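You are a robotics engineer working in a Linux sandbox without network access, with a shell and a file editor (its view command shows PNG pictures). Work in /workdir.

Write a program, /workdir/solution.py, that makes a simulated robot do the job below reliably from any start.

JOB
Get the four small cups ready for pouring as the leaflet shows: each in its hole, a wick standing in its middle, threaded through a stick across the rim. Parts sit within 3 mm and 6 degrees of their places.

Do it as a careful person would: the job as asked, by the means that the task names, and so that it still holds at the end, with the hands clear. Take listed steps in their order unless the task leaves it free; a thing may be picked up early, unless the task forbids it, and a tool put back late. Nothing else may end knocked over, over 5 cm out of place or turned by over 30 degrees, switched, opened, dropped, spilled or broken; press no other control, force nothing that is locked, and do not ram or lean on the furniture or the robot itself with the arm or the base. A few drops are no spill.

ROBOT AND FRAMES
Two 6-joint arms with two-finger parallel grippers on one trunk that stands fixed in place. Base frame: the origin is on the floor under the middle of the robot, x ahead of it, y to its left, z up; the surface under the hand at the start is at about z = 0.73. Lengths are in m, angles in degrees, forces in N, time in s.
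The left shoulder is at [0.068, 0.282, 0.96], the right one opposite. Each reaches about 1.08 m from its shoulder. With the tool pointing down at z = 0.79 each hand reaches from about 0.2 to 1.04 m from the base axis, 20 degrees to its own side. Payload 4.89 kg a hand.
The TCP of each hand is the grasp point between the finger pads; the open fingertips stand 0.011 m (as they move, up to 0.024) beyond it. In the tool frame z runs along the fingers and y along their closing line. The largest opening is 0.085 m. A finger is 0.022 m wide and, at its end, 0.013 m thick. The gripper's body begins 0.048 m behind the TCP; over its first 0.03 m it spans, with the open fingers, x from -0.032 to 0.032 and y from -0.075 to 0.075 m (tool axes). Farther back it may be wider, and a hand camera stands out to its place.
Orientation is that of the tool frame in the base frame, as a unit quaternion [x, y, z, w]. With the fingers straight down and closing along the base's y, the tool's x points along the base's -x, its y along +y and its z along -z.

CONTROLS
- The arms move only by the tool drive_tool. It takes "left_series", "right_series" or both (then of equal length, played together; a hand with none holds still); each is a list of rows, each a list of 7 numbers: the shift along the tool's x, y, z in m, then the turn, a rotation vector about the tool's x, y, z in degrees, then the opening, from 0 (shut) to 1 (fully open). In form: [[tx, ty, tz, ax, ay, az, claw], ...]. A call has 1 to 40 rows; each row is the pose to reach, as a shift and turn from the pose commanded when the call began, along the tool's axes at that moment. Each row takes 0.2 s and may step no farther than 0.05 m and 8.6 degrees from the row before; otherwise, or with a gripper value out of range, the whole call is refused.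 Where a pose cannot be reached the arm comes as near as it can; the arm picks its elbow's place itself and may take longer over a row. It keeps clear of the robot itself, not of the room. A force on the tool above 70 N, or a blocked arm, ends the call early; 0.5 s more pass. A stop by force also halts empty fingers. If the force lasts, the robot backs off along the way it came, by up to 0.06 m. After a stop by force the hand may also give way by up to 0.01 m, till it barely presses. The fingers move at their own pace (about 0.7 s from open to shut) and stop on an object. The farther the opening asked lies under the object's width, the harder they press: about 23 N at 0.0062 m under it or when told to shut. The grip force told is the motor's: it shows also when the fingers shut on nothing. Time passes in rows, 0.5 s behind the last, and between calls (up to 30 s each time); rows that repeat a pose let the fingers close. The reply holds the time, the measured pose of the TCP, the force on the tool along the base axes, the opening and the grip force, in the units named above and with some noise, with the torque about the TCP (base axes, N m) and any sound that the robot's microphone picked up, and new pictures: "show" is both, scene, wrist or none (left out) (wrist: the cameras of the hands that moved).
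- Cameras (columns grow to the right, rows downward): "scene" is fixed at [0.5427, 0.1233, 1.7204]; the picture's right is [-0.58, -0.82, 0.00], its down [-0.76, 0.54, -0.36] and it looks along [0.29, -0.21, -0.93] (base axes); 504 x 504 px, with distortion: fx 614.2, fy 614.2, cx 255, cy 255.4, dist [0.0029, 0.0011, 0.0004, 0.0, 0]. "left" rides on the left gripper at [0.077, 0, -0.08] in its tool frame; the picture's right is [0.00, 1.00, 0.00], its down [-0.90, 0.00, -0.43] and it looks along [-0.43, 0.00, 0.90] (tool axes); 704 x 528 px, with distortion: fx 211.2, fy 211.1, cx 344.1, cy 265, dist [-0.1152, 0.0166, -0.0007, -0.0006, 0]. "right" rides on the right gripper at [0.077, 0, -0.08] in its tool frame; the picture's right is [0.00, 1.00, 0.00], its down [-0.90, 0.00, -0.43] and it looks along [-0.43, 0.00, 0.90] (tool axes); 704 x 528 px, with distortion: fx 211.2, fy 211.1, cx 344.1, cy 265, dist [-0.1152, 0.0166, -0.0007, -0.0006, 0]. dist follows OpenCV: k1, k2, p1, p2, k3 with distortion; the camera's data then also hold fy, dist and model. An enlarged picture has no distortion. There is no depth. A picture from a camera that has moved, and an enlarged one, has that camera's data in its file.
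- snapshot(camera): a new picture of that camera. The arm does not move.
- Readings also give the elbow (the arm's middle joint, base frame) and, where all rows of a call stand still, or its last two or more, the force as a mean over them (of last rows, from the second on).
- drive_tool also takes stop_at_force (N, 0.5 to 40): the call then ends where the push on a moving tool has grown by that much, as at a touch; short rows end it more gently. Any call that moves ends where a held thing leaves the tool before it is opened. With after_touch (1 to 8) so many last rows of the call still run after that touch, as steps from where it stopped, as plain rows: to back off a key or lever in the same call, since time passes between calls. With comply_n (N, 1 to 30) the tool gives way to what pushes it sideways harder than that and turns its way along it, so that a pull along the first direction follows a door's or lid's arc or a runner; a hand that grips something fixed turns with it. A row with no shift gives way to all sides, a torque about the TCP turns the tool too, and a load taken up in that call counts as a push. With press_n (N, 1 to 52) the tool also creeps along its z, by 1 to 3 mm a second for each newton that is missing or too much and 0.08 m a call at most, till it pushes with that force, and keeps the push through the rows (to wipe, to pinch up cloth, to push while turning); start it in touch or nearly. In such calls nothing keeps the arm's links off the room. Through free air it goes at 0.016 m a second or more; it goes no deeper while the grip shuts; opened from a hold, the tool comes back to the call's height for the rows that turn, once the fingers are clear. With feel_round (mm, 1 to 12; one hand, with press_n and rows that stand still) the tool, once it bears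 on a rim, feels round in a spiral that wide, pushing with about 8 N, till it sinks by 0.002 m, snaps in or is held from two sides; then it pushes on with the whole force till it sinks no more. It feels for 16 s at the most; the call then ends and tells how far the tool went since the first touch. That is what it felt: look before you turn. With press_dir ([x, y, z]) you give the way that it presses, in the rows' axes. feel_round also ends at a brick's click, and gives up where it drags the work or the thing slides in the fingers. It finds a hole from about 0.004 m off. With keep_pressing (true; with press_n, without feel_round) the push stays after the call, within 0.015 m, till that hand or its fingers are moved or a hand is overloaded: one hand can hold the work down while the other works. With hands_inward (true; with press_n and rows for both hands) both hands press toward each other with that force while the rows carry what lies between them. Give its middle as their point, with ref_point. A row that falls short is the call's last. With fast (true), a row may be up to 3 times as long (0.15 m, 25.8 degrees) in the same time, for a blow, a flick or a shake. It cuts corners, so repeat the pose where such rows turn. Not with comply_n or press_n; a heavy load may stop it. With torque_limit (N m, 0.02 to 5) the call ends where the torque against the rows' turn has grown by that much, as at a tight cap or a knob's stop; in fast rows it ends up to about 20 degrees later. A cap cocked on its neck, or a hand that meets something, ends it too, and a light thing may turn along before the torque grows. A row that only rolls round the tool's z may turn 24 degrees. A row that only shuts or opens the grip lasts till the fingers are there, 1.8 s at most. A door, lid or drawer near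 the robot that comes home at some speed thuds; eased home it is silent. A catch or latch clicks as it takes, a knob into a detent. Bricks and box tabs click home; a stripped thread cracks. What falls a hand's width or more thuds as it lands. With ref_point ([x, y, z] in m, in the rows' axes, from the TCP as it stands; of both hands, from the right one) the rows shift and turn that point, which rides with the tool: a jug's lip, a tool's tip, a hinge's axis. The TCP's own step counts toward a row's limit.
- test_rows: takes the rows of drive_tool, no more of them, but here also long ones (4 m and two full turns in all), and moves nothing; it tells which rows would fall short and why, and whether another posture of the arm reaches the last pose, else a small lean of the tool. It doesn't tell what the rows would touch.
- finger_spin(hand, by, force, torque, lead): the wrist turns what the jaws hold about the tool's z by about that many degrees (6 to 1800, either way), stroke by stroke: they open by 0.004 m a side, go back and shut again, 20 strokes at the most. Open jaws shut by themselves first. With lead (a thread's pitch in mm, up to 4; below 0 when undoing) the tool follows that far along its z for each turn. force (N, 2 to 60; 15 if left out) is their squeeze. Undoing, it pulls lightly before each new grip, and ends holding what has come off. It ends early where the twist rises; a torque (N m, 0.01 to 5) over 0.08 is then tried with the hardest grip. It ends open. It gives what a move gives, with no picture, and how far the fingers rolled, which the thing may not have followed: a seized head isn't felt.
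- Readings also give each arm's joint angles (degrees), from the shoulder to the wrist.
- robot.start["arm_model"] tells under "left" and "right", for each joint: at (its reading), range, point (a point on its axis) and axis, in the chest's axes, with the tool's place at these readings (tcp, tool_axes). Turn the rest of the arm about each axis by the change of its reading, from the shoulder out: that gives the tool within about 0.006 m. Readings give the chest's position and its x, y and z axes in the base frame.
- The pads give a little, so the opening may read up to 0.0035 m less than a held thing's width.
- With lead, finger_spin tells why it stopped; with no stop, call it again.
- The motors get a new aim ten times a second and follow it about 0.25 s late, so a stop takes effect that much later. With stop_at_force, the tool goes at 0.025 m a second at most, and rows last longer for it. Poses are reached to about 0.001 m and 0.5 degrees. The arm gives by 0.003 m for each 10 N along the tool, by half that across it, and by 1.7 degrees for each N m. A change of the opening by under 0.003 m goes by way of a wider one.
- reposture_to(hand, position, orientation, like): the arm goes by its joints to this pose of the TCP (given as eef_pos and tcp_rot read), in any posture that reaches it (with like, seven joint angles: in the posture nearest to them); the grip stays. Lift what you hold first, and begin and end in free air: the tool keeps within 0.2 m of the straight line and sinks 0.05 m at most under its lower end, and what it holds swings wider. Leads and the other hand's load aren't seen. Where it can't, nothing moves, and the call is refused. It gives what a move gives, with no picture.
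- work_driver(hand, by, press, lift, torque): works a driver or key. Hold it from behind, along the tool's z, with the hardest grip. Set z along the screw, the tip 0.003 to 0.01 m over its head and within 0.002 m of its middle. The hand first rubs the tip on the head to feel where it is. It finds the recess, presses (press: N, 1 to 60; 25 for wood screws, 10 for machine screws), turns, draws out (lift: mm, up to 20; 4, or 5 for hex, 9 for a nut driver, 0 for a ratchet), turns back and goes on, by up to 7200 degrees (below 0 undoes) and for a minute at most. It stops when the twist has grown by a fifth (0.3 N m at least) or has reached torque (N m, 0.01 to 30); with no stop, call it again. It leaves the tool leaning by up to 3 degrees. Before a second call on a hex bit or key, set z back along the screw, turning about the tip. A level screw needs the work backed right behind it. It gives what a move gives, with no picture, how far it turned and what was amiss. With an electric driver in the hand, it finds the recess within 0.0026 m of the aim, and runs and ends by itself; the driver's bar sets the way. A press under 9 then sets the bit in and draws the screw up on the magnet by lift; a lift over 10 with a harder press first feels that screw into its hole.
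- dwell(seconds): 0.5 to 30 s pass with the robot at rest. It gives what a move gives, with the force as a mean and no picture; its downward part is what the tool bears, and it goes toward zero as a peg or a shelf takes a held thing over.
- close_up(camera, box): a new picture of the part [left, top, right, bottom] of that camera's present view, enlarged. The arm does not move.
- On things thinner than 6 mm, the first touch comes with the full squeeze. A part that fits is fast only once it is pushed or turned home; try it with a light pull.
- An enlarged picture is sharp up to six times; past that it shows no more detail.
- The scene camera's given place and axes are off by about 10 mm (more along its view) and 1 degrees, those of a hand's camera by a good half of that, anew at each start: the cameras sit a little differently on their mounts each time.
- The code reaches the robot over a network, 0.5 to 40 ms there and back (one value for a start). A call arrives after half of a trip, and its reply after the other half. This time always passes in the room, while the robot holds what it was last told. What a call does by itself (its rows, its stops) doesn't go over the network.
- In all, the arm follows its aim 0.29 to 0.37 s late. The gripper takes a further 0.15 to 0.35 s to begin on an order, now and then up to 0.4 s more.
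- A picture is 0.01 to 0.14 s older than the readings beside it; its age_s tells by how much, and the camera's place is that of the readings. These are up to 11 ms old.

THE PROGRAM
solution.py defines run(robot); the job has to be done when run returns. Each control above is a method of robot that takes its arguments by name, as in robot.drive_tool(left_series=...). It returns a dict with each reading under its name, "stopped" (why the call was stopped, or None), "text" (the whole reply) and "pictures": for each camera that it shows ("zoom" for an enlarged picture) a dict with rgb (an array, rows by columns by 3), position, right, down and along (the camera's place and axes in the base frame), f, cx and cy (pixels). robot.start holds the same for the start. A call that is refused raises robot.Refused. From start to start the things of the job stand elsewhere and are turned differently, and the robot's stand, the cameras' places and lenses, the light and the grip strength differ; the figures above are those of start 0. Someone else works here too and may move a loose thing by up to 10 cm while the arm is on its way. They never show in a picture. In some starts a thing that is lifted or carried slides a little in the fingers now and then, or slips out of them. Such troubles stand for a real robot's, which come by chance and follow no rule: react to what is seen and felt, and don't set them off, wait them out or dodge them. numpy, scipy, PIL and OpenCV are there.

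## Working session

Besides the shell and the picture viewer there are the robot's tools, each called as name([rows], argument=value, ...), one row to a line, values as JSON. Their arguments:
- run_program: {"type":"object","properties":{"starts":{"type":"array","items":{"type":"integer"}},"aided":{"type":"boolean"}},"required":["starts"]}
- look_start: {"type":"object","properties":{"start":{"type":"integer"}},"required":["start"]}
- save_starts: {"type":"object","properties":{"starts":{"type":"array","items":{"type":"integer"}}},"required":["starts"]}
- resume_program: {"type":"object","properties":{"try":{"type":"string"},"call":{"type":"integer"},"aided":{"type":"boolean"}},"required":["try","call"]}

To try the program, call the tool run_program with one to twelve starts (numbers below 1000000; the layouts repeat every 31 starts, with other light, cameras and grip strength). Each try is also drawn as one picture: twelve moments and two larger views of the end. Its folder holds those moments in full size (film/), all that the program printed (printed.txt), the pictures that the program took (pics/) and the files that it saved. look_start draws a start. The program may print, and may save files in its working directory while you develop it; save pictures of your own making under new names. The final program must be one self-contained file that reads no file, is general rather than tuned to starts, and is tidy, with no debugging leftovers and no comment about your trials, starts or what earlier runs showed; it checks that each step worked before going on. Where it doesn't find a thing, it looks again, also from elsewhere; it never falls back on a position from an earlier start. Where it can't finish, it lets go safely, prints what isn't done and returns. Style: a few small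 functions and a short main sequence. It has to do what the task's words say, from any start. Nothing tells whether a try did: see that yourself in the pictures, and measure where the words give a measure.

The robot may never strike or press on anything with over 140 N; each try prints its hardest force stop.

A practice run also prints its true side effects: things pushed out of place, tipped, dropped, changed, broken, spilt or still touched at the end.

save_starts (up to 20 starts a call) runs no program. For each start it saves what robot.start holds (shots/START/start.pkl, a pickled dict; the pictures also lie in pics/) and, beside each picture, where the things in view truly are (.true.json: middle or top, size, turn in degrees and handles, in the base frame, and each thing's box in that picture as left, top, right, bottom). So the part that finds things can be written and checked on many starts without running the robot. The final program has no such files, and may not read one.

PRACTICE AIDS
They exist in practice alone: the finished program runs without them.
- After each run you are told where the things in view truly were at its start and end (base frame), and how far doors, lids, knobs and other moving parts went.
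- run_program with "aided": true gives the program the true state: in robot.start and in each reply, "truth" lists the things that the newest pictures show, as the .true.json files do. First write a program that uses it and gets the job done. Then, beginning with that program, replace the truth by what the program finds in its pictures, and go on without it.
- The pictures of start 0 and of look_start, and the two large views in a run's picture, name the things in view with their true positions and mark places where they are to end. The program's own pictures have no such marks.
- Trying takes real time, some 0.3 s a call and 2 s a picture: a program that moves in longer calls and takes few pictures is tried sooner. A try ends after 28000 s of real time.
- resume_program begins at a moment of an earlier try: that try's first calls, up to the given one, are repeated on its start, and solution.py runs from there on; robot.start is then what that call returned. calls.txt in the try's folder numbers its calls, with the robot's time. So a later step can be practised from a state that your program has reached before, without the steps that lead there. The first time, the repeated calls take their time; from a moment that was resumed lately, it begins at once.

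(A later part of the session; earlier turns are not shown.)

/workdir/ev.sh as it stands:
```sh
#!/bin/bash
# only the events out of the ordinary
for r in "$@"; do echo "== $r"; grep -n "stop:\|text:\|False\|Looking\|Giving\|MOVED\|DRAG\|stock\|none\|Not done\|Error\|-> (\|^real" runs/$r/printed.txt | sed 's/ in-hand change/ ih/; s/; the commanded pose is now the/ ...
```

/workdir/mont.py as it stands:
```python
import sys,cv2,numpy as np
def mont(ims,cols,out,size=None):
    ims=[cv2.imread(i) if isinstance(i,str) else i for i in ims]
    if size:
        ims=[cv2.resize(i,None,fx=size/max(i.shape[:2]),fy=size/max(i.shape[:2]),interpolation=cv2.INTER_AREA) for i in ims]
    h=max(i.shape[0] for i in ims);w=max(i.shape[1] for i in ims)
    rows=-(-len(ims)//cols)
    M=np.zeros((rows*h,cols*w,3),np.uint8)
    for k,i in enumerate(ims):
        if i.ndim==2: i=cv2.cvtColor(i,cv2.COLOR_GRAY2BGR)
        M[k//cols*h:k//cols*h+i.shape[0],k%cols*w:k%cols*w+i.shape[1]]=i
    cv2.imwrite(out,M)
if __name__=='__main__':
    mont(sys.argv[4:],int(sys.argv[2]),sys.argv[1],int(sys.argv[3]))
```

run_program(starts=[73,82,92,80], aided=true)

```text
start 73: the program ran to its end; ended at 583 s after 307 calls; force stops 0; side effects: none; picture: runs/025_start73/film.png
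truly, at the start (base frame, m): small paper cup middle [0.895, -0.146, 0.77], turned 0.0 degrees; long wick middle [0.77, 0.145, 0.784], turned 0.0 degrees; drilled craft stick middle [0.711, -0.371, 0.737], turned 49.0 degrees; small paper cup middle [0.895, 0.02, 0.77], turned 40.0 degrees; long wick middle [0.813, 0.097, 0.784], turned 0.0 degrees; drilled craft stick middle [0.958, -0.25, 0.732], turned -85.0 degrees; small paper cup middle [0.895, -0.229, 0.77], turned 80.0 degrees; long wick middle [0.856, 0.145, 0.784], turned 0.0 degrees; drilled craft stick middle [0.711, -0.437, 0.732], turned -104.0 degrees; small paper cup middle [0.895, -0.063, 0.77], turned 120.0 degrees; long wick middle [0.899, 0.097, 0.784], turned 0.0 degrees; drilled craft stick middle [0.999, -0.391, 0.732], turned -169.0 degrees; polka dot cup holder middle [0.787, -0.105, 0.753], turned -90.0 degrees; cup board middle [0.835, -0.12, 0.74], turned -90.0 degrees
truly, at the end (base frame, m): small paper cup middle [0.895, -0.146, 0.77], turned 0.0 degrees; long wick middle [0.77, 0.145, 0.784], turned 0.0 degrees; drilled craft stick middle [0.711, -0.371, 0.737], turned 49.0 degrees; small paper cup middle [0.895, 0.02, 0.77], turned 40.0 degrees; long wick middle [0.813, 0.097, 0.784], turned 0.0 degrees; drilled craft stick middle [0.958, -0.25, 0.732], turned -85.0 degrees; small paper cup middle [0.895, -0.229, 0.77], turned 80.0 degrees; long wick middle [0.856, 0.145, 0.784], turned 0.0 degrees; drilled craft stick middle [0.711, -0.437, 0.732], turned -104.0 degrees; small paper cup middle [0.895, -0.063, 0.77], turned 120.0 degrees; long wick middle [0.899, 0.097, 0.784], turned 0.0 degrees; drilled craft stick middle [0.999, -0.391, 0.732], turned -169.0 degrees
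.9 y-0.0 t0.2) err [ 0.2 -0.1 -0.1] true y0.0 t0
    see  wick [109, 110] True 0.82 (898.4 97.2 739.5 y0.0 t0.3) err [-0.3  0.1  0.5] true y0.0 t0
    see  wick [111, 112] True 0.86 (812.8 97.1 739.2 y0.0 t0.2) err [-0.3  0.1  0.2] true y0.0 t0
  stock 86s views 93 call 243 missing [0, 0, 1]
Looking again: the left hand finds no place to look from.
  level Holder 0.57 (786.6 -105.2 767.3 y0.0 t0.0)
  level Board 0.66 (834.9 -120.5 739.3 y0.0 t0.0)
  level Leaflet 0.56 (731.0 -119.2 733.3 y0.0 t0.0)
    found orange cup (895.0 -147.1 739.9 y0.0 t0.2) err [-0.1 -1.1  0.9] true y0.0 t0
    found green cup (894.7 18.8 739.9 y-0.0 t0.1) err [-0.2 -1.1  0.9] true y40.0 t0
    found blue cup (895.0 -230.2 739.9 y-0.0 t0.3) err [-0.1 -1.2  0.9] true y80.0 t0
    found yellow cup (894.8 -64.1 739.9 y-0.0 t0.1) err [-0.3 -1.   0.9] true y120.0 t0
    found stick (711.4 -370.9 736.9 y49.1 t10.5) err [ 0.4  0.1 -0.1] true y49.0 t9
    found stick (710.5 -437.3 730.7 y76.0 t3.3) err [-0.5 -0.3 -1.3] true y-104.0 t0
    found stick (998.9 -391.8 731.8 y10.6 t1.1) err [-0.1 -0.8 -0.2] true y-169.0 t0
    found wick (769.7 144.9 739.5 y0.0 t0.6) err [ 0.2 -0.2  0.5] true y0.0 t0
    found wick (899.0 96.6 739.5 y0.0 t0.2) err [ 0.2 -0.4  0.5] true y0.0 t0
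    found wick (812.8 96.7 739.6 y0.0 t0.0) err [-0.2 -0.3  0.6] true y0.0 t0
    found wick (855.6 144.6 739.5 y-0.0 t0.9) err [ 0.3 -0.2  0.5] true y0.0 t0
    see  wick [129, 130] True 0.16/0.82 (770.2 145.1 739.0 y0.0 t0.1) err [0.3 0.1 0. ] true y0.0 t0
    see  wick [131, 132] True 0.81 (898.7 97.1 739.5 y0.0 t0.4) err [-0.1 -0.   0.5] true y0.0 t0
    see  wick [133, 134] True 0.85 (812.3 97.2 739.8 y0.0 t0.1) err [-0.8  0.2  0.8] true y0.0 t0
    see  wick [135, 136] True 0.83 (856.0 145.0 739.1 y-0.0 t0.1) err [-0.1  0.1  0.1] true y0.0 t0
  stock 89s views 117 call 295 missing [0, 0, 1]
Giving up: the left hand finds no place to look from.
Not done: the cup at the orange cup's hole.
Not done: the wick at the orange cup's hole.
Not done: the stick at the orange cup's hole.
Not done: the cup at the green cup's hole.
Not done: the wick at the green cup's hole.
Not done: the stick at the green cup's hole.
Not done: the cup at the blue cup's hole.
Not done: the wick at the blue cup's hole.
Not done: the stick at the blue cup's hole.
Not done: the cup at the yellow cup's hole.
Not done: the wick at the yellow cup's hole.
Not done: the stick at the yellow cup's hole.
real 1389 cpu 597 clock 583 calls 307 pictures 141

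start 82: the program ran to its end; ended at 816 s after 417 calls; force stops 0; side effects: none; picture: runs/025_start82/film.png
truly, at the start (base frame, m): small paper cup middle [0.895, -0.146, 0.77], turned 0.0 degrees; long wick middle [0.77, 0.145, 0.784], turned 0.0 degrees; drilled craft stick middle [0.777, -0.47, 0.732], turned 54.0 degrees; small paper cup middle [0.895, 0.02, 0.77], turned 40.0 degrees; long wick middle [0.813, 0.097, 0.784], turned 0.0 degrees; drilled craft stick middle [0.918, -0.422, 0.74], turned 61.0 degrees; small paper cup middle [0.935, -0.245, 0.77], turned 155.0 degrees; long wick middle [0.856, 0.145, 0.784], turned 0.0 degrees; drilled craft stick middle [0.828, -0.356, 0.74], turned -177.0 degrees; small paper cup middle [0.895, -0.063, 0.77], turned 120.0 degrees; long wick middle [0.899, 0.097, 0.784], turned 0.0 degrees; drilled craft stick middle [0.97, -0.369, 0.737], turned 154.0 degrees; polka dot cup holder middle [0.787, -0.105, 0.753], turned -90.0 degrees; cup board middle [0.835, -0.12, 0.74], turned -90.0 degrees
truly, at the end (base frame, m): small paper cup middle [0.787, 0.019, 0.778], turned 3.0 degrees; long wick middle [0.788, -0.063, 0.797], turned -13.0 degrees; drilled craft stick middle [0.787, 0.019, 0.811], turned -1.0 degrees; small paper cup middle [0.787, -0.063, 0.778], turned 40.0 degrees; long wick middle [0.787, -0.146, 0.797], turned -4.0 degrees; drilled craft stick middle [0.787, -0.063, 0.811], turned 0.0 degrees; small paper cup middle [0.787, -0.146, 0.778], turned 171.0 degrees; long wick middle [0.787, 0.018, 0.797], turned -13.0 degrees; drilled craft stick middle [0.787, -0.229, 0.811], turned 180.0 degrees; small paper cup middle [0.787, -0.23, 0.778], turned 120.0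 degrees; long wick middle [0.787, -0.23, 0.797], turned -27.0 degrees; drilled craft stick middle [0.788, -0.147, 0.811], turned -180.0 degrees
0.3  0.2 -0.4] true y180.0 t0
    see  yellow cup [118, 119] True 0.63 (786.6 -229.6 747.1 y29.8 t0.0) err [-0.4  0.4  0.1] true y120.0 t0
    see  wick [118, 119] True 0.74 (787.4 -230.0 752.1 y-44.7 t0.0) err [0.4 0.  0.1] true y-27.0 t0
  => yellow cup 3 True [-0.7 -0.4] old
  => wick 3 True [ 0.1 -0.8] old
  => stick 3 True [0.  0.4] new
    see  holder [120, 121] True 0.70 (786.9 -104.7 767.0 y0.0 t0.0) err [-0.1  0.3 -0. ] true y-90.0 t0
    see  stick [120, 121] True 0.71/0.74 (787.0 19.5 810.5 y-0.4 t0.0) err [ 0.   0.5 -0.5] true y-1.0 t0
    see  orange cup [120, 121] True 0.60/0.63 (787.2 19.5 747.0 y30.1 t0.0) err [0.2 0.5 0. ] true y3.0 t0
    see  wick [120, 121] True 0.77 (786.7 18.7 752.0 y-30.4 t0.0) err [-0.3  0.7  0. ] true y-13.0 t0
  => orange cup 0 True [ 0.3 -0.2] old
  => wick 0 True [-0.2 -1.1] old
  => stick 0 True [ 0.2 -0.3] old
    see  holder [122, 123] True 0.53 (787.1 -105.1 767.0 y0.1 t0.0) err [ 0.1 -0.1 -0. ] true y-90.0 t0
    see  stick [122, 123] True 0.71/0.73 (786.1 -62.9 810.5 y0.0 t0.0) err [-0.9  0.1 -0.5] true y0.0 t0
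    see  green cup [122, 123] True 0.51/0.51 (786.4 -63.1 747.0 y-30.0 t0.0) err [-0.6 -0.1  0. ] true y40.0 t0
    see  wick [122, 123] True 0.72 (787.7 -62.5 752.0 y-30.4 t0.0) err [-0.3  0.5  0. ] true y-13.0 t0
  => green cup 1 True [-0.6  0.5] old
  => wick 1 True [0.7 1.1] old
  => stick 1 True [-1.   0.7] old
    see  holder [124, 125] True 0.70 (787.2 -104.9 767.0 y0.1 t0.0) err [ 0.2  0.1 -0. ] true y-90.0 t0
    see  stick [124, 125] True 0.74/0.77 (787.5 -147.1 810.6 y0.5 t0.0) err [-0.5 -0.1 -0.4] true y-180.0 t0
    see  blue cup [124, 125] True 0.60/0.61 (787.0 -145.5 747.1 y29.8 t0.0) err [0.  0.5 0.1] true y171.0 t0
    see  wick [124, 125] True 0.71 (787.5 -145.8 752.1 y-30.4 t0.0) err [0.5 0.2 0.1] true y-4.0 t0
  => blue cup 2 True [-0.2  0.9] old
  => wick 2 True [0.3 0.6] old
  => stick 2 True [ 0.2 -0.7] old
    see  holder [126, 127] True 0.67 (786.9 -105.0 767.0 y0.1 t0.0) err [-0.1 -0.  -0. ] true y-90.0 t0
    see  stick [126, 127] True 0.71/0.74 (787.3 -229.1 810.6 y-0.2 t0.0) err [ 0.3 -0.1 -0.4] true y180.0 t0
    see  yellow cup [126, 127] True 0.65 (786.4 -229.8 747.1 y29.8 t0.0) err [-0.6  0.2  0.1] true y120.0 t0
    see  wick [126, 127] True 0.78 (787.2 -230.0 752.1 y-44.7 t0.0) err [ 0.2 -0.   0.1] true y-27.0 t0
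  => yellow cup 3 True [-0.7 -0.3] old
  => wick 3 True [-0.  -0.5] old
  => stick 3 True [0.1 0.4] old
real 1359 cpu 90 clock 816 calls 417 pictures 128

start 92: the program ran to its end; ended at 961 s after 523 calls; force stops 0; side effects: none; picture: runs/025_start92/film.png
truly, at the start (base frame, m): small paper cup middle [0.895, 0.004, 0.77], turned 0.0 degrees; long wick middle [0.77, 0.295, 0.784], turned 0.0 degrees; drilled craft stick middle [0.707, -0.25, 0.736], turned -111.0 degrees; small paper cup middle [0.895, 0.17, 0.77], turned 40.0 degrees; long wick middle [0.813, 0.247, 0.784], turned 0.0 degrees; drilled craft stick middle [0.792, -0.157, 0.74], turned 164.0 degrees; small paper cup middle [0.895, -0.079, 0.77], turned 80.0 degrees; long wick middle [0.856, 0.295, 0.784], turned 0.0 degrees; drilled craft stick middle [0.823, -0.29, 0.738], turned 122.0 degrees; small paper cup middle [0.895, 0.087, 0.77], turned 120.0 degrees; long wick middle [0.899, 0.247, 0.784], turned 0.0 degrees; drilled craft stick middle [0.969, -0.235, 0.737], turned -139.0 degrees; polka dot cup holder middle [0.787, 0.045, 0.753], turned -90.0 degrees
truly, at the end (base frame, m): small paper cup middle [0.787, 0.169, 0.778], turned 14.0 degrees; long wick middle [0.787, 0.005, 0.797], turned -12.0 degrees; drilled craft stick middle [0.786, 0.17, 0.811], turned 3.0 degrees; small paper cup middle [0.786, 0.086, 0.778], turned 42.0 degrees; long wick middle [0.786, 0.088, 0.797], turned -12.0 degrees; drilled craft stick middle [0.787, -0.079, 0.811], turned -178.0 degrees; small paper cup middle [0.787, 0.004, 0.778], turned 95.0 degrees; long wick middle [0.787, -0.079, 0.797], turned -12.0 degrees; drilled craft stick middle [0.786, 0.087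, 0.811], turned -179.0 degrees; small paper cup middle [0.787, -0.079, 0.778], turned 102.0 degrees; long wick middle [0.787, 0.169, 0.797], turned 3.0 degrees; drilled craft stick middle [0.788, 0.004, 0.811], turned -180.0 degrees; door middle [0.1, -0.622, 0.999], turned to 0.0 degrees (shut 0.0, open 100.0)
truly, parts that move: door turns from 0 (shut) to 100 (open) degrees: 0 at the start, 0 to 0 on the way, 0 at the end
87.4 -78.3 811.0 y2.1 t0.0) err [ 0.4  0.7 -0. ] true y-178.0 t0
    see  yellow cup [158, 159] True 0.64 (787.4 -78.7 747.5 y-29.6 t0.0) err [0.4 0.3 0.5] true y102.0 t0
    see  wick [158, 159] True 0.72 (786.8 -78.3 752.5 y-30.1 t0.0) err [-0.2  0.7  0.5] true y-12.0 t0
  => yellow cup 3 True [0.6 0.4] old
  => wick 3 True [0.  0.8] old
  => stick 3 True [0.5 0.8] new
    see  holder [160, 161] True 0.84 (787.3 45.5 767.4 y0.2 t0.0) err [0.3 0.5 0.4] true y-90.0 t0
    see  stick [160, 161] True 0.74/0.75 (786.6 170.9 810.9 y3.6 t0.0) err [ 0.6  0.9 -0.1] true y3.0 t0
    see  orange cup [160, 161] True 0.70 (786.9 169.6 747.4 y-14.8 t0.0) err [-0.1  0.6  0.4] true y14.0 t0
    see  wick [160, 161] True 0.63 (786.8 170.1 752.4 y-15.2 t0.0) err [-0.2  1.1  0.4] true y3.0 t0
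  => orange cup 0 True [-0.  -0.4] old
  => wick 0 True [-0.1  0.1] old
  => stick 0 True [-0.3  0.9] old
    see  holder [162, 163] True 0.82 (787.1 45.2 767.4 y0.1 t0.0) err [0.1 0.2 0.4] true y-90.0 t0
    see  stick [162, 163] True 0.74/0.75 (786.1 87.5 811.0 y0.6 t0.0) err [ 0.1  0.5 -0. ] true y-179.0 t0
    see  green cup [162, 163] True 0.67 (786.2 86.8 747.5 y-29.8 t0.0) err [0.2 0.8 0.5] true y42.0 t0
    see  wick [162, 163] True 0.65 (786.1 88.1 752.5 y-29.7 t0.0) err [0.1 0.1 0.5] true y-12.0 t0
  => green cup 1 True [-0.8  0.1] old
  => wick 1 True [-0.9  1.4] old
  => stick 1 True [-0.9  0.8] old
    see  holder [164, 165] True 0.79 (786.9 45.3 767.4 y0.1 t0.0) err [-0.1  0.3  0.4] true y-90.0 t0
    see  stick [164, 165] True 0.73/0.75 (787.9 4.6 811.0 y0.4 t0.0) err [-0.1  0.6 -0. ] true y-180.0 t0
    see  blue cup [164, 165] True 0.60/0.61 (786.8 4.7 747.5 y30.2 t0.0) err [-0.2  0.7  0.5] true y95.0 t0
    see  wick [164, 165] True 0.63 (786.8 5.3 752.5 y-30.0 t0.0) err [-0.2  0.3  0.5] true y-12.0 t0
  => blue cup 2 True [-0.2  0.9] old
  => wick 2 True [-0.2  1.5] old
  => stick 2 True [0.9 0.8] old
    see  holder [166, 167] True 0.82 (786.8 45.3 767.4 y0.1 t0.0) err [-0.2  0.3  0.4] true y-90.0 t0
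    see  stick [166, 167] True 0.72/0.74 (787.2 -78.5 811.0 y2.2 t0.0) err [ 0.2  0.5 -0. ] true y-178.0 t0
    see  yellow cup [166, 167] True 0.65 (787.6 -78.9 747.5 y-29.6 t0.0) err [0.6 0.1 0.5] true y102.0 t0
    see  wick [166, 167] True 0.61/0.73 (787.3 -79.2 751.5 y-30.1 t0.6) err [ 0.3  0.2 -0.5] true y-12.0 t0
  => yellow cup 3 True [0.5 0.3] old
  => wick 3 True [0.2 0.3] old
  => stick 3 True [0.1 0.7] old
real 1803 cpu 228 clock 961 calls 523 pictures 168

start 80: the program ran to its end; ended at 1493 s after 784 calls; force stops 0; side effects: none; picture: runs/025_start80/film.png
truly, at the start (base frame, m): small paper cup middle [0.845, -0.096, 0.77], turned 0.0 degrees; long wick middle [0.72, 0.195, 0.784], turned 0.0 degrees; drilled craft stick middle [0.71, -0.325, 0.742], turned -1.0 degrees; small paper cup middle [0.849, 0.045, 0.77], turned 105.0 degrees; long wick middle [0.763, 0.147, 0.784], turned 0.0 degrees; drilled craft stick middle [0.888, -0.271, 0.74], turned -22.0 degrees; small paper cup middle [0.845, -0.179, 0.77], turned 80.0 degrees; long wick middle [0.806, 0.195, 0.784], turned 0.0 degrees; drilled craft stick middle [0.709, -0.37, 0.74], turned -45.0 degrees; small paper cup middle [0.933, -0.101, 0.761], turned 90.0 degrees; long wick middle [0.849, 0.147, 0.784], turned 0.0 degrees; drilled craft stick middle [0.847, -0.426, 0.732], turned 5.0 degrees; polka dot cup holder middle [0.737, -0.055, 0.753], turned -90.0 degrees; cup board middle [0.785, -0.07, 0.74], turned -90.0 degrees
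truly, at the end (base frame, m): small paper cup middle [0.737, 0.069, 0.778], turned 1.0 degrees; long wick middle [0.736, -0.015, 0.797], turned -12.0 degrees; drilled craft stick middle [0.737, -0.096, 0.811], turned 0.0 degrees; small paper cup middle [0.737, -0.014, 0.778], turned 105.0 degrees; long wick middle [0.737, -0.18, 0.797], turned -27.0 degrees; drilled craft stick middle [0.736, -0.014, 0.811], turned 0.0 degrees; small paper cup middle [0.737, -0.097, 0.778], turned 95.0 degrees; long wick middle [0.737, -0.096, 0.797], turned -11.0 degrees; drilled craft stick middle [0.736, -0.179, 0.811], turned 0.0 degrees; small paper cup middle [0.736, -0.18, 0.778], turned 106.0 degrees; long wick middle [0.737, 0.07, 0.797], turned -4.0 degrees; drilled craft stick middle [0.737, 0.07, 0.811], turned 0.0 degrees
.8 y0.7 t0.0) err [-0.  -0.3 -0.2] true y0.0 t0
    see  yellow cup [260, 261] True 0.68 (736.2 -179.9 747.3 y30.1 t0.0) err [0.2 0.1 0.3] true y106.0 t0
    see  wick [260, 261] True 0.76 (736.9 -179.7 752.3 y-44.7 t0.0) err [-0.1  0.3  0.3] true y-27.0 t0
  => yellow cup 3 True [-1.  -0.7] old
  => wick 3 True [-0.3 -0.6] old
  => stick 3 True [-1.3 -0.2] new
    see  holder [262, 263] True 0.72 (737.6 -55.0 767.1 y0.3 t0.0) err [ 0.6 -0.   0.1] true y-90.0 t0
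    see  stick [262, 263] True 0.75/0.77 (737.6 69.7 810.7 y-0.0 t0.0) err [ 0.6 -0.3 -0.3] true y0.0 t0
    see  orange cup [262, 263] True 0.61/0.61 (736.9 69.3 747.2 y30.1 t0.0) err [-0.1  0.3  0.2] true y1.0 t0
    see  wick [262, 263] True 0.72 (737.2 69.6 752.2 y-30.2 t0.0) err [ 0.2 -0.4  0.2] true y-4.0 t0
  => orange cup 0 True [-0.1 -0.2] old
  => wick 0 True [0.2 0.1] old
  => stick 0 True [0.6 0.3] old
    see  holder [264, 265] True 0.81 (737.3 -54.8 767.1 y0.2 t0.0) err [0.3 0.2 0.1] true y-90.0 t0
    see  stick [264, 265] True 0.76 (736.3 -13.9 810.7 y0.4 t0.0) err [ 0.3  0.1 -0.3] true y0.0 t0
    see  green cup [264, 265] True 0.65 (737.2 -14.0 747.2 y-30.1 t0.0) err [ 0.2 -0.   0.2] true y105.0 t0
    see  wick [264, 265] True 0.73 (736.3 -14.5 752.2 y-30.2 t0.0) err [0.3 0.5 0.2] true y-12.0 t0
  => green cup 1 True [ 0.1 -0.7] old
  => wick 1 True [-0.8 -1.2] old
  => stick 1 True [-0.8 -0.7] old
    see  holder [266, 267] True 0.82 (736.9 -54.5 767.1 y0.2 t0.0) err [-0.1  0.5  0.1] true y-90.0 t0
    see  stick [266, 267] True 0.74/0.78 (736.9 -96.1 810.8 y0.5 t0.0) err [-0.1 -0.1 -0.2] true y0.0 t0
    see  blue cup [266, 267] True 0.58/0.58 (736.9 -96.7 747.3 y29.8 t0.0) err [-0.1  0.3  0.3] true y95.0 t0
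    see  wick [266, 267] True 0.69 (737.2 -95.8 752.3 y-30.2 t0.0) err [0.2 0.2 0.3] true y-11.0 t0
  => blue cup 2 True [-0.2 -0.6] old
  => wick 2 True [0.1 0.2] old
  => stick 2 True [-0.2 -0.1] old
    see  holder [268, 269] True 0.73 (736.5 -54.4 767.1 y0.3 t0.0) err [-0.5  0.6  0.1] true y-90.0 t0
    see  stick [268, 269] True 0.70/0.78 (736.1 -179.1 810.8 y0.7 t0.0) err [ 0.1 -0.1 -0.2] true y0.0 t0
    see  yellow cup [268, 269] True 0.58/0.60 (736.4 -179.5 747.3 y30.1 t0.0) err [0.4 0.5 0.3] true y106.0 t0
    see  wick [268, 269] True 0.70 (736.9 -179.3 752.3 y-44.7 t0.0) err [-0.1  0.7  0.3] true y-27.0 t0
  => yellow cup 3 True [-0.7 -0.6] old
  => wick 3 True [-0.1 -0.4] old
  => stick 3 True [-0.9 -0.2] old
real 2635 cpu 364 clock 1493 calls 784 pictures 270
```

```bash
cd /workdir; ./ev.sh 025_start73 025_start82 025_start92 025_start80 | grep -v "row 10\|row 3 (.*left the tool"; grep -A3 DRAG runs/025*/printed.txt | cut -c17-190; grep "level" runs/025*/printed.txt | cut -c6-
```

```text
== 025_start73
22:  stock 79s views 9 call 63 missing [0, 0, 1]
26:  stock 60s views 29 call 88 missing [0, 0, 1]
27:Looking again: the right hand finds no place to look from.
46:  stock 80s views 45 call 139 missing [0, 0, 1]
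47:Looking again: the left hand finds no place to look from.
66:  stock 122s views 69 call 191 missing [0, 0, 1]
67:Looking again: the left hand finds no place to look from.
86:  stock 86s views 93 call 243 missing [0, 0, 1]
87:Looking again: the left hand finds no place to look from.
106:  stock 89s views 117 call 295 missing [0, 0, 1]
107:Giving up: the left hand finds no place to look from.
108:Not done: the cup at the orange cup's hole.
109:Not done: the wick at the orange cup's hole.
110:Not done: the stick at the orange cup's hole.
111:Not done: the cup at the green cup's hole.
112:Not done: the wick at the green cup's hole.
113:Not done: the stick at the green cup's hole.
114:Not done: the cup at the blue cup's hole.
115:Not done: the wick at the blue cup's hole.
116:Not done: the stick at the blue cup's hole.
117:Not done: the cup at the yellow cup's hole.
118:Not done: the wick at the yellow cup's hole.
119:Not done: the stick at the yellow cup's hole.
120:real 1389 cpu 597 clock 583 calls 307 pictures 141
== 025_start82
23:  stock 19s views 9 call 63 missing [0, 0, 0]
31:      stop: row 8 (right hand): the held thing left the tool [787.7  19.4 806.8] [0.6, -0.2, 0.5]
166:  DRAG right (828.2 -355.8 740.5 y2.7 t0.0) -> (918.1 -351.6 740.5 y2.7 t0.0) (np.float64(92.68648197454591), array([ 0.,  0., -0.])) call 350
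169:  DRAG right (871.6 -353.9 742.1 y2.3 t5.1) -> (901.6 -352.7 740.5 y2.3 t0.0) (np.float64(92.34589047803658), array([ 0.,  0., -0.])) call 361
214:real 1359 cpu 90 clock 816 calls 417 pictures 128
== 025_start92
23:  stock 19s views 9 call 63 missing [0, 0, 0]
123:      stop: row 15 (left hand): the held thing left the tool [786.  168.4 852.8] [0.2, 0.0, 0.4]
125:Looking again: the stick is not in the fingers as it was.
153:  stock 47s views 93 call 337 missing [0, 0, 0]
192:  DRAG right (792.3 -156.5 740.9 y-15.2 t0.0) -> (732.3 -156.3 740.9 y-15.2 t0.0) (np.float64(74.81427441096321), array([ 0., -0.,  0.])) call 401
204:Looking again: the stick does not go into its place.
235:  stock 64s views 146 call 499 missing [0, 0, 0]
271:real 1803 cpu 228 clock 961 calls 523 pictures 168
== 025_start80
23:  stock 18s views 9 call 63 missing [0, 0, 0]
108:      stop: row 9 (left hand): the held thing left the tool  [850.9 148.7 902.1] [0.2, 1.5, -0.1]
109:Looking again: the left hand was stopped: row 9 (left hand): the held thing left the tool measured one.
137:  stock 33s views 81 call 300 missing [0, 0, 0]
184:Looking again: the fingers missed the stick.
214:  stock 2s views 129 call 436 missing [0, 0, 0]
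220:      stop: row 8 (right hand): the held thing left the tool [ 757.4 -200.6  888.1] [1.1, 0.1, -0.1]
221:Looking again: the right hand was stopped: row 8 (right hand): the held thing left the tool measured one.
251:  stock 60s views 153 call 497 missing [0, 0, 0]
257:    see held stick [168] False 0.35 (711.2 -307.2 860.9 y11.3 t4.5) err [ -2.8  11.8 120.9] true y13.0 t0 ih [0.1 0.  0.2] [ 0.  -0.1 -0. ] w11.7
258:Looking again: the stick is not in the fingers as it was.
288:  stock 25s views 177 call 556 missing [0, 0, 0]
305:  DRAG right (745.0 -243.1 740.6 y0.1 t0.0) -> (775.0 -243.0 740.6 y0.1 t0.0) (np.float64(90.12807235552714), array([ 0.,  0., -0.])) call 592
311:Looking again: the fingers missed the stick.
342:  stock 24s views 212 call 654 missing [0, 0, 0]
346:      stop: row 2 (right hand): the held thing left the tool [ 798.5 -239.7  765.7] [-0.2, 0.1, 0.4]
347:Looking again: the fingers missed the stick.
378:  stock 1s views 235 call 712 missing [0, 0, 0]
380:  DRAG right (760.3 -236.0 740.6 y3.2 t0.0) -> (773.3 -235.3 740.6 y3.2 t0.0) (np.float64(93.23286273591572), array([ 0.,  0., -0.])) call 717
383:  DRAG right (767.1 -235.4 741.6 y3.3 t3.1) -> (767.9 -248.4 740.6 y3.3 t0.0) (np.float64(93.31868913283742), array([ 0.,  0., -0.])) call 727
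428:real 2635 cpu 364 clock 1493 calls 784 pictures 270
/printed.txt:  DRAG right (745.0 -243.1 740.6 y0.1 t0.0) -> (775.0 -243.0 740.6 y0.1 t0.0) (np.float64(90.12807235552714), array([ 0.,  0., -0.])) call 592
/printed.txt-    see  stick [200] True 0.88 (745.0 -243.7 740.6 y0.2 t0.0) err [ 0.  -0.7  0.6] true y0.0 t0
/printed.txt-    see  stick [201, 202] True 0.82 (760.5 -244.4 740.2 y0.2 t2.9) err [0.5 0.6 0.2] true y0.0 t0
/printed.txt-  plan 2s c4.5 right stick -> 3 grip [38.  -1.2 23.4] open 28 yaw/lean 0 3 -> 0 3 call 602

/printed.txt:  DRAG right (760.3 -236.0 740.6 y3.2 t0.0) -> (773.3 -235.3 740.6 y3.2 t0.0) (np.float64(93.23286273591572), array([ 0.,  0., -0.])) call 717
/printed.txt-    see  stick [249] True 0.91 (760.0 -236.8 740.6 y3.1 t0.0) err [ 0.  -0.8  0.6] true y3.0 t0
/printed.txt-    see  stick [250, 251] True 0.83 (767.1 -235.4 740.5 y3.3 t3.1) err [0.1 0.6 0.5] true y3.0 t0
/printed.txt:  DRAG right (767.1 -235.4 741.6 y3.3 t3.1) -> (767.9 -248.4 740.6 y3.3 t0.0) (np.float64(93.31868913283742), array([ 0.,  0., -0.])) call 727
/printed.txt-    see  stick [252] True 0.84 (767.5 -236.8 741.6 y3.7 t3.1) err [ 0.5 -0.8  1.6] true y3.0 t0
/printed.txt-    see  stick [253, 254] True 0.85 (768.4 -242.7 740.1 y2.8 t2.4) err [0.4 0.3 0.1] true y2.0 t0
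/printed.txt-  plan 1s c3.4 right stick -> 3 grip [45.6  0.  23.7] open 28 yaw/lean 3 8 -> 0 8 call 737

/printed.txt:  DRAG right (828.2 -355.8 740.5 y2.7 t0.0) -> (918.1 -351.6 740.5 y2.7 t0.0) (np.float64(92.68648197454591), array([ 0.,  0., -0.])) call 350
/printed.txt-    see  stick [107] True 0.90 (827.8 -355.9 740.5 y2.8 t0.0) err [-0.2  0.1  0.5] true y-177.0 t0
/printed.txt-    see  stick [108, 109] True 0.79 (871.6 -353.9 739.7 y2.3 t5.1) err [ 0.6  0.1 -0.3] true y-177.0 t0
/printed.txt:  DRAG right (871.6 -353.9 742.1 y2.3 t5.1) -> (901.6 -352.7 740.5 y2.3 t0.0) (np.float64(92.34589047803658), array([ 0.,  0., -0.])) call 361
/printed.txt-    see  stick [110] True 0.70 (870.6 -353.9 742.1 y3.3 t5.1) err [-0.4  0.1  2.1] true y-177.0 t0
/printed.txt-    see  stick [111, 112] True 0.84 (891.2 -353.3 739.5 y2.7 t4.0) err [ 0.2  0.7 -0.5] true y-177.0 t0
/printed.txt-  plan 1s c4.5 right stick -> 3 grip [45.6  1.2 24.7] open 28 yaw/lean 3 8 -> 0 9 call 371

/printed.txt:  DRAG right (792.3 -156.5 740.9 y-15.2 t0.0) -> (732.3 -156.3 740.9 y-15.2 t0.0) (np.float64(74.81427441096321), array([ 0., -0.,  0.])) call 401
/printed.txt-    see  stick [127] True 0.84 (791.3 -156.6 740.9 y-15.2 t0.0) err [-0.7  0.4  0.9] true y164.0 t0
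/printed.txt-    see  stick [128, 129] True 0.90 (763.6 -159.1 739.8 y-14.8 t1.7) err [ 0.6  0.9 -0.2] true y165.0 t0
/printed.txt-  plan 1s c4.3 left stick -> 3 grip [-34.1   0.   24.8] open 23 yaw/lean -15 16 -> 0 16 call 412
025_start73/printed.txt:  level Holder 0.61 (786.8 -105.1 767.3 y0.0 t0.0)
025_start73/printed.txt:  level Board 0.54 (835.0 -120.3 739.3 y0.0 t0.0)
025_start73/printed.txt:  level Leaflet 0.63 (994.1 -81.5 733.3 y0.1 t0.0)
025_start73/printed.txt:  level Holder 0.58 (786.5 -105.3 767.3 y0.0 t0.0)
025_start73/printed.txt:  level Board 0.67 (834.8 -120.5 739.3 y-0.0 t0.0)
025_start73/printed.txt:  level Leaflet 0.49 (731.0 -69.4 733.3 y0.0 t0.0)
025_start73/printed.txt:  level Holder 0.54 (786.7 -105.2 767.3 y-0.1 t0.0)
025_start73/printed.txt:  level Board 0.59 (834.9 -120.4 739.3 y-0.0 t0.0)
025_start73/printed.txt:  level Leaflet 0.57 (729.9 -122.2 733.3 y-0.0 t0.0)
025_start73/printed.txt:  level Holder 0.60 (786.7 -105.5 767.3 y0.0 t0.0)
025_start73/printed.txt:  level Board 0.65 (834.9 -120.6 739.3 y0.0 t0.0)
025_start73/printed.txt:  level Leaflet 0.56 (731.0 -119.3 733.3 y0.0 t0.0)
025_start73/printed.txt:  level Holder 0.56 (786.7 -105.1 767.3 y-0.0 t0.0)
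025_start73/printed.txt:  level Board 0.60 (834.9 -120.4 739.3 y-0.0 t0.0)
025_start73/printed.txt:  level Leaflet 0.54 (730.0 -122.4 733.3 y0.0 t0.0)
025_start73/printed.txt:  level Holder 0.57 (786.6 -105.2 767.3 y0.0 t0.0)
025_start73/printed.txt:  level Board 0.66 (834.9 -120.5 739.3 y0.0 t0.0)
025_start73/printed.txt:  level Leaflet 0.56 (731.0 -119.2 733.3 y0.0 t0.0)
025_start80/printed.txt:  level Holder 0.62 (736.7 -54.9 767.1 y-0.0 t0.0)
025_start80/printed.txt:  level Board 0.59 (784.8 -70.1 739.1 y0.0 t0.0)
025_start80/printed.txt:  level Leaflet 0.65 (982.8 -81.2 733.1 y0.0 t0.0)
025_start80/printed.txt:  level Holder 0.31 (736.5 -54.8 767.1 y0.1 t0.0)
025_start80/printed.txt:  level Board 0.75 (784.7 -70.1 739.1 y0.0 t0.0)
025_start80/printed.txt:  level Leaflet 0.66 (983.8 -81.4 733.1 y0.0 t0.0)
025_start80/printed.txt:  level Holder 0.40 (736.7 -54.8 767.1 y0.1 t0.0)
025_start80/printed.txt:  level Board 0.75 (784.6 -69.9 739.1 y0.0 t0.0)
025_start80/printed.txt:  level Leaflet 0.74 (982.5 -81.3 733.1 y0.0 t0.0)
025_start80/printed.txt:  level Holder 0.30 (736.5 -54.9 767.1 y0.0 t0.0)
025_start80/printed.txt:  level Board 0.77 (784.8 -69.9 739.1 y0.0 t0.0)
025_start80/printed.txt:  level Leaflet 0.67 (982.9 -81.8 733.1 y-0.0 t0.0)
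025_start80/printed.txt:  level Holder 0.35 (736.7 -54.9 767.1 y0.1 t0.0)
025_start80/printed.txt:  level Board 0.75 (784.8 -70.0 739.1 y0.0 t0.0)
025_start80/printed.txt:  level Leaflet 0.76 (982.7 -81.2 733.1 y-0.1 t0.0)
025_start80/printed.txt:  level Holder 0.31 (736.5 -54.9 767.1 y0.1 t0.0)
025_start80/printed.txt:  level Board 0.78 (784.8 -70.0 739.1 y0.0 t0.0)
025_start80/printed.txt:  level Leaflet 0.69 (983.5 -81.4 733.1 y0.1 t0.0)
025_start80/printed.txt:  level Holder 0.35 (736.6 -54.9 767.1 y0.0 t0.0)
025_start80/printed.txt:  level Board 0.75 (784.6 -69.9 739.1 y0.0 t0.0)
025_start80/printed.txt:  level Leaflet 0.75 (982.4 -81.3 733.1 y0.0 t0.0)
025_start82/printed.txt:  level Holder 0.36 (787.0 -104.8 767.0 y0.0 t0.0)
025_start82/printed.txt:  level Board 0.47 (834.8 -120.0 739.0 y0.0 t0.0)
025_start82/printed.txt:  level Leaflet 0.60 (1021.2 -60.0 733.0 y-1.8 t0.0)
025_start92/printed.txt:  level Holder 0.63 (786.9 45.3 767.4 y0.0 t0.0)
025_start92/printed.txt:  level Board 0.51 (835.1 29.8 739.4 y0.0 t0.0)
025_start92/printed.txt:  level Leaflet 0.62 (983.8 154.1 733.4 y-5.8 t0.0)
025_start92/printed.txt:  level Holder 0.31 (786.6 45.2 767.4 y0.0 t0.0)
025_start92/printed.txt:  level Board 0.79 (835.0 29.7 739.4 y0.0 t0.0)
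025_start92/printed.txt:  level Leaflet 0.72 (983.8 153.5 733.4 y-5.6 t0.0)
025_start92/printed.txt:  level Holder 0.36 (786.8 45.1 767.4 y-0.0 t0.0)
025_start92/printed.txt:  level Board 0.68 (834.7 30.0 739.4 y0.0 t0.0)
025_start92/printed.txt:  level Leaflet 0.74 (983.8 153.6 733.4 y-5.8 t0.0)
```

```bash
cd /workdir && python3 dv.py 025_start73 4 400 9:21
```

```text
(no output)
```

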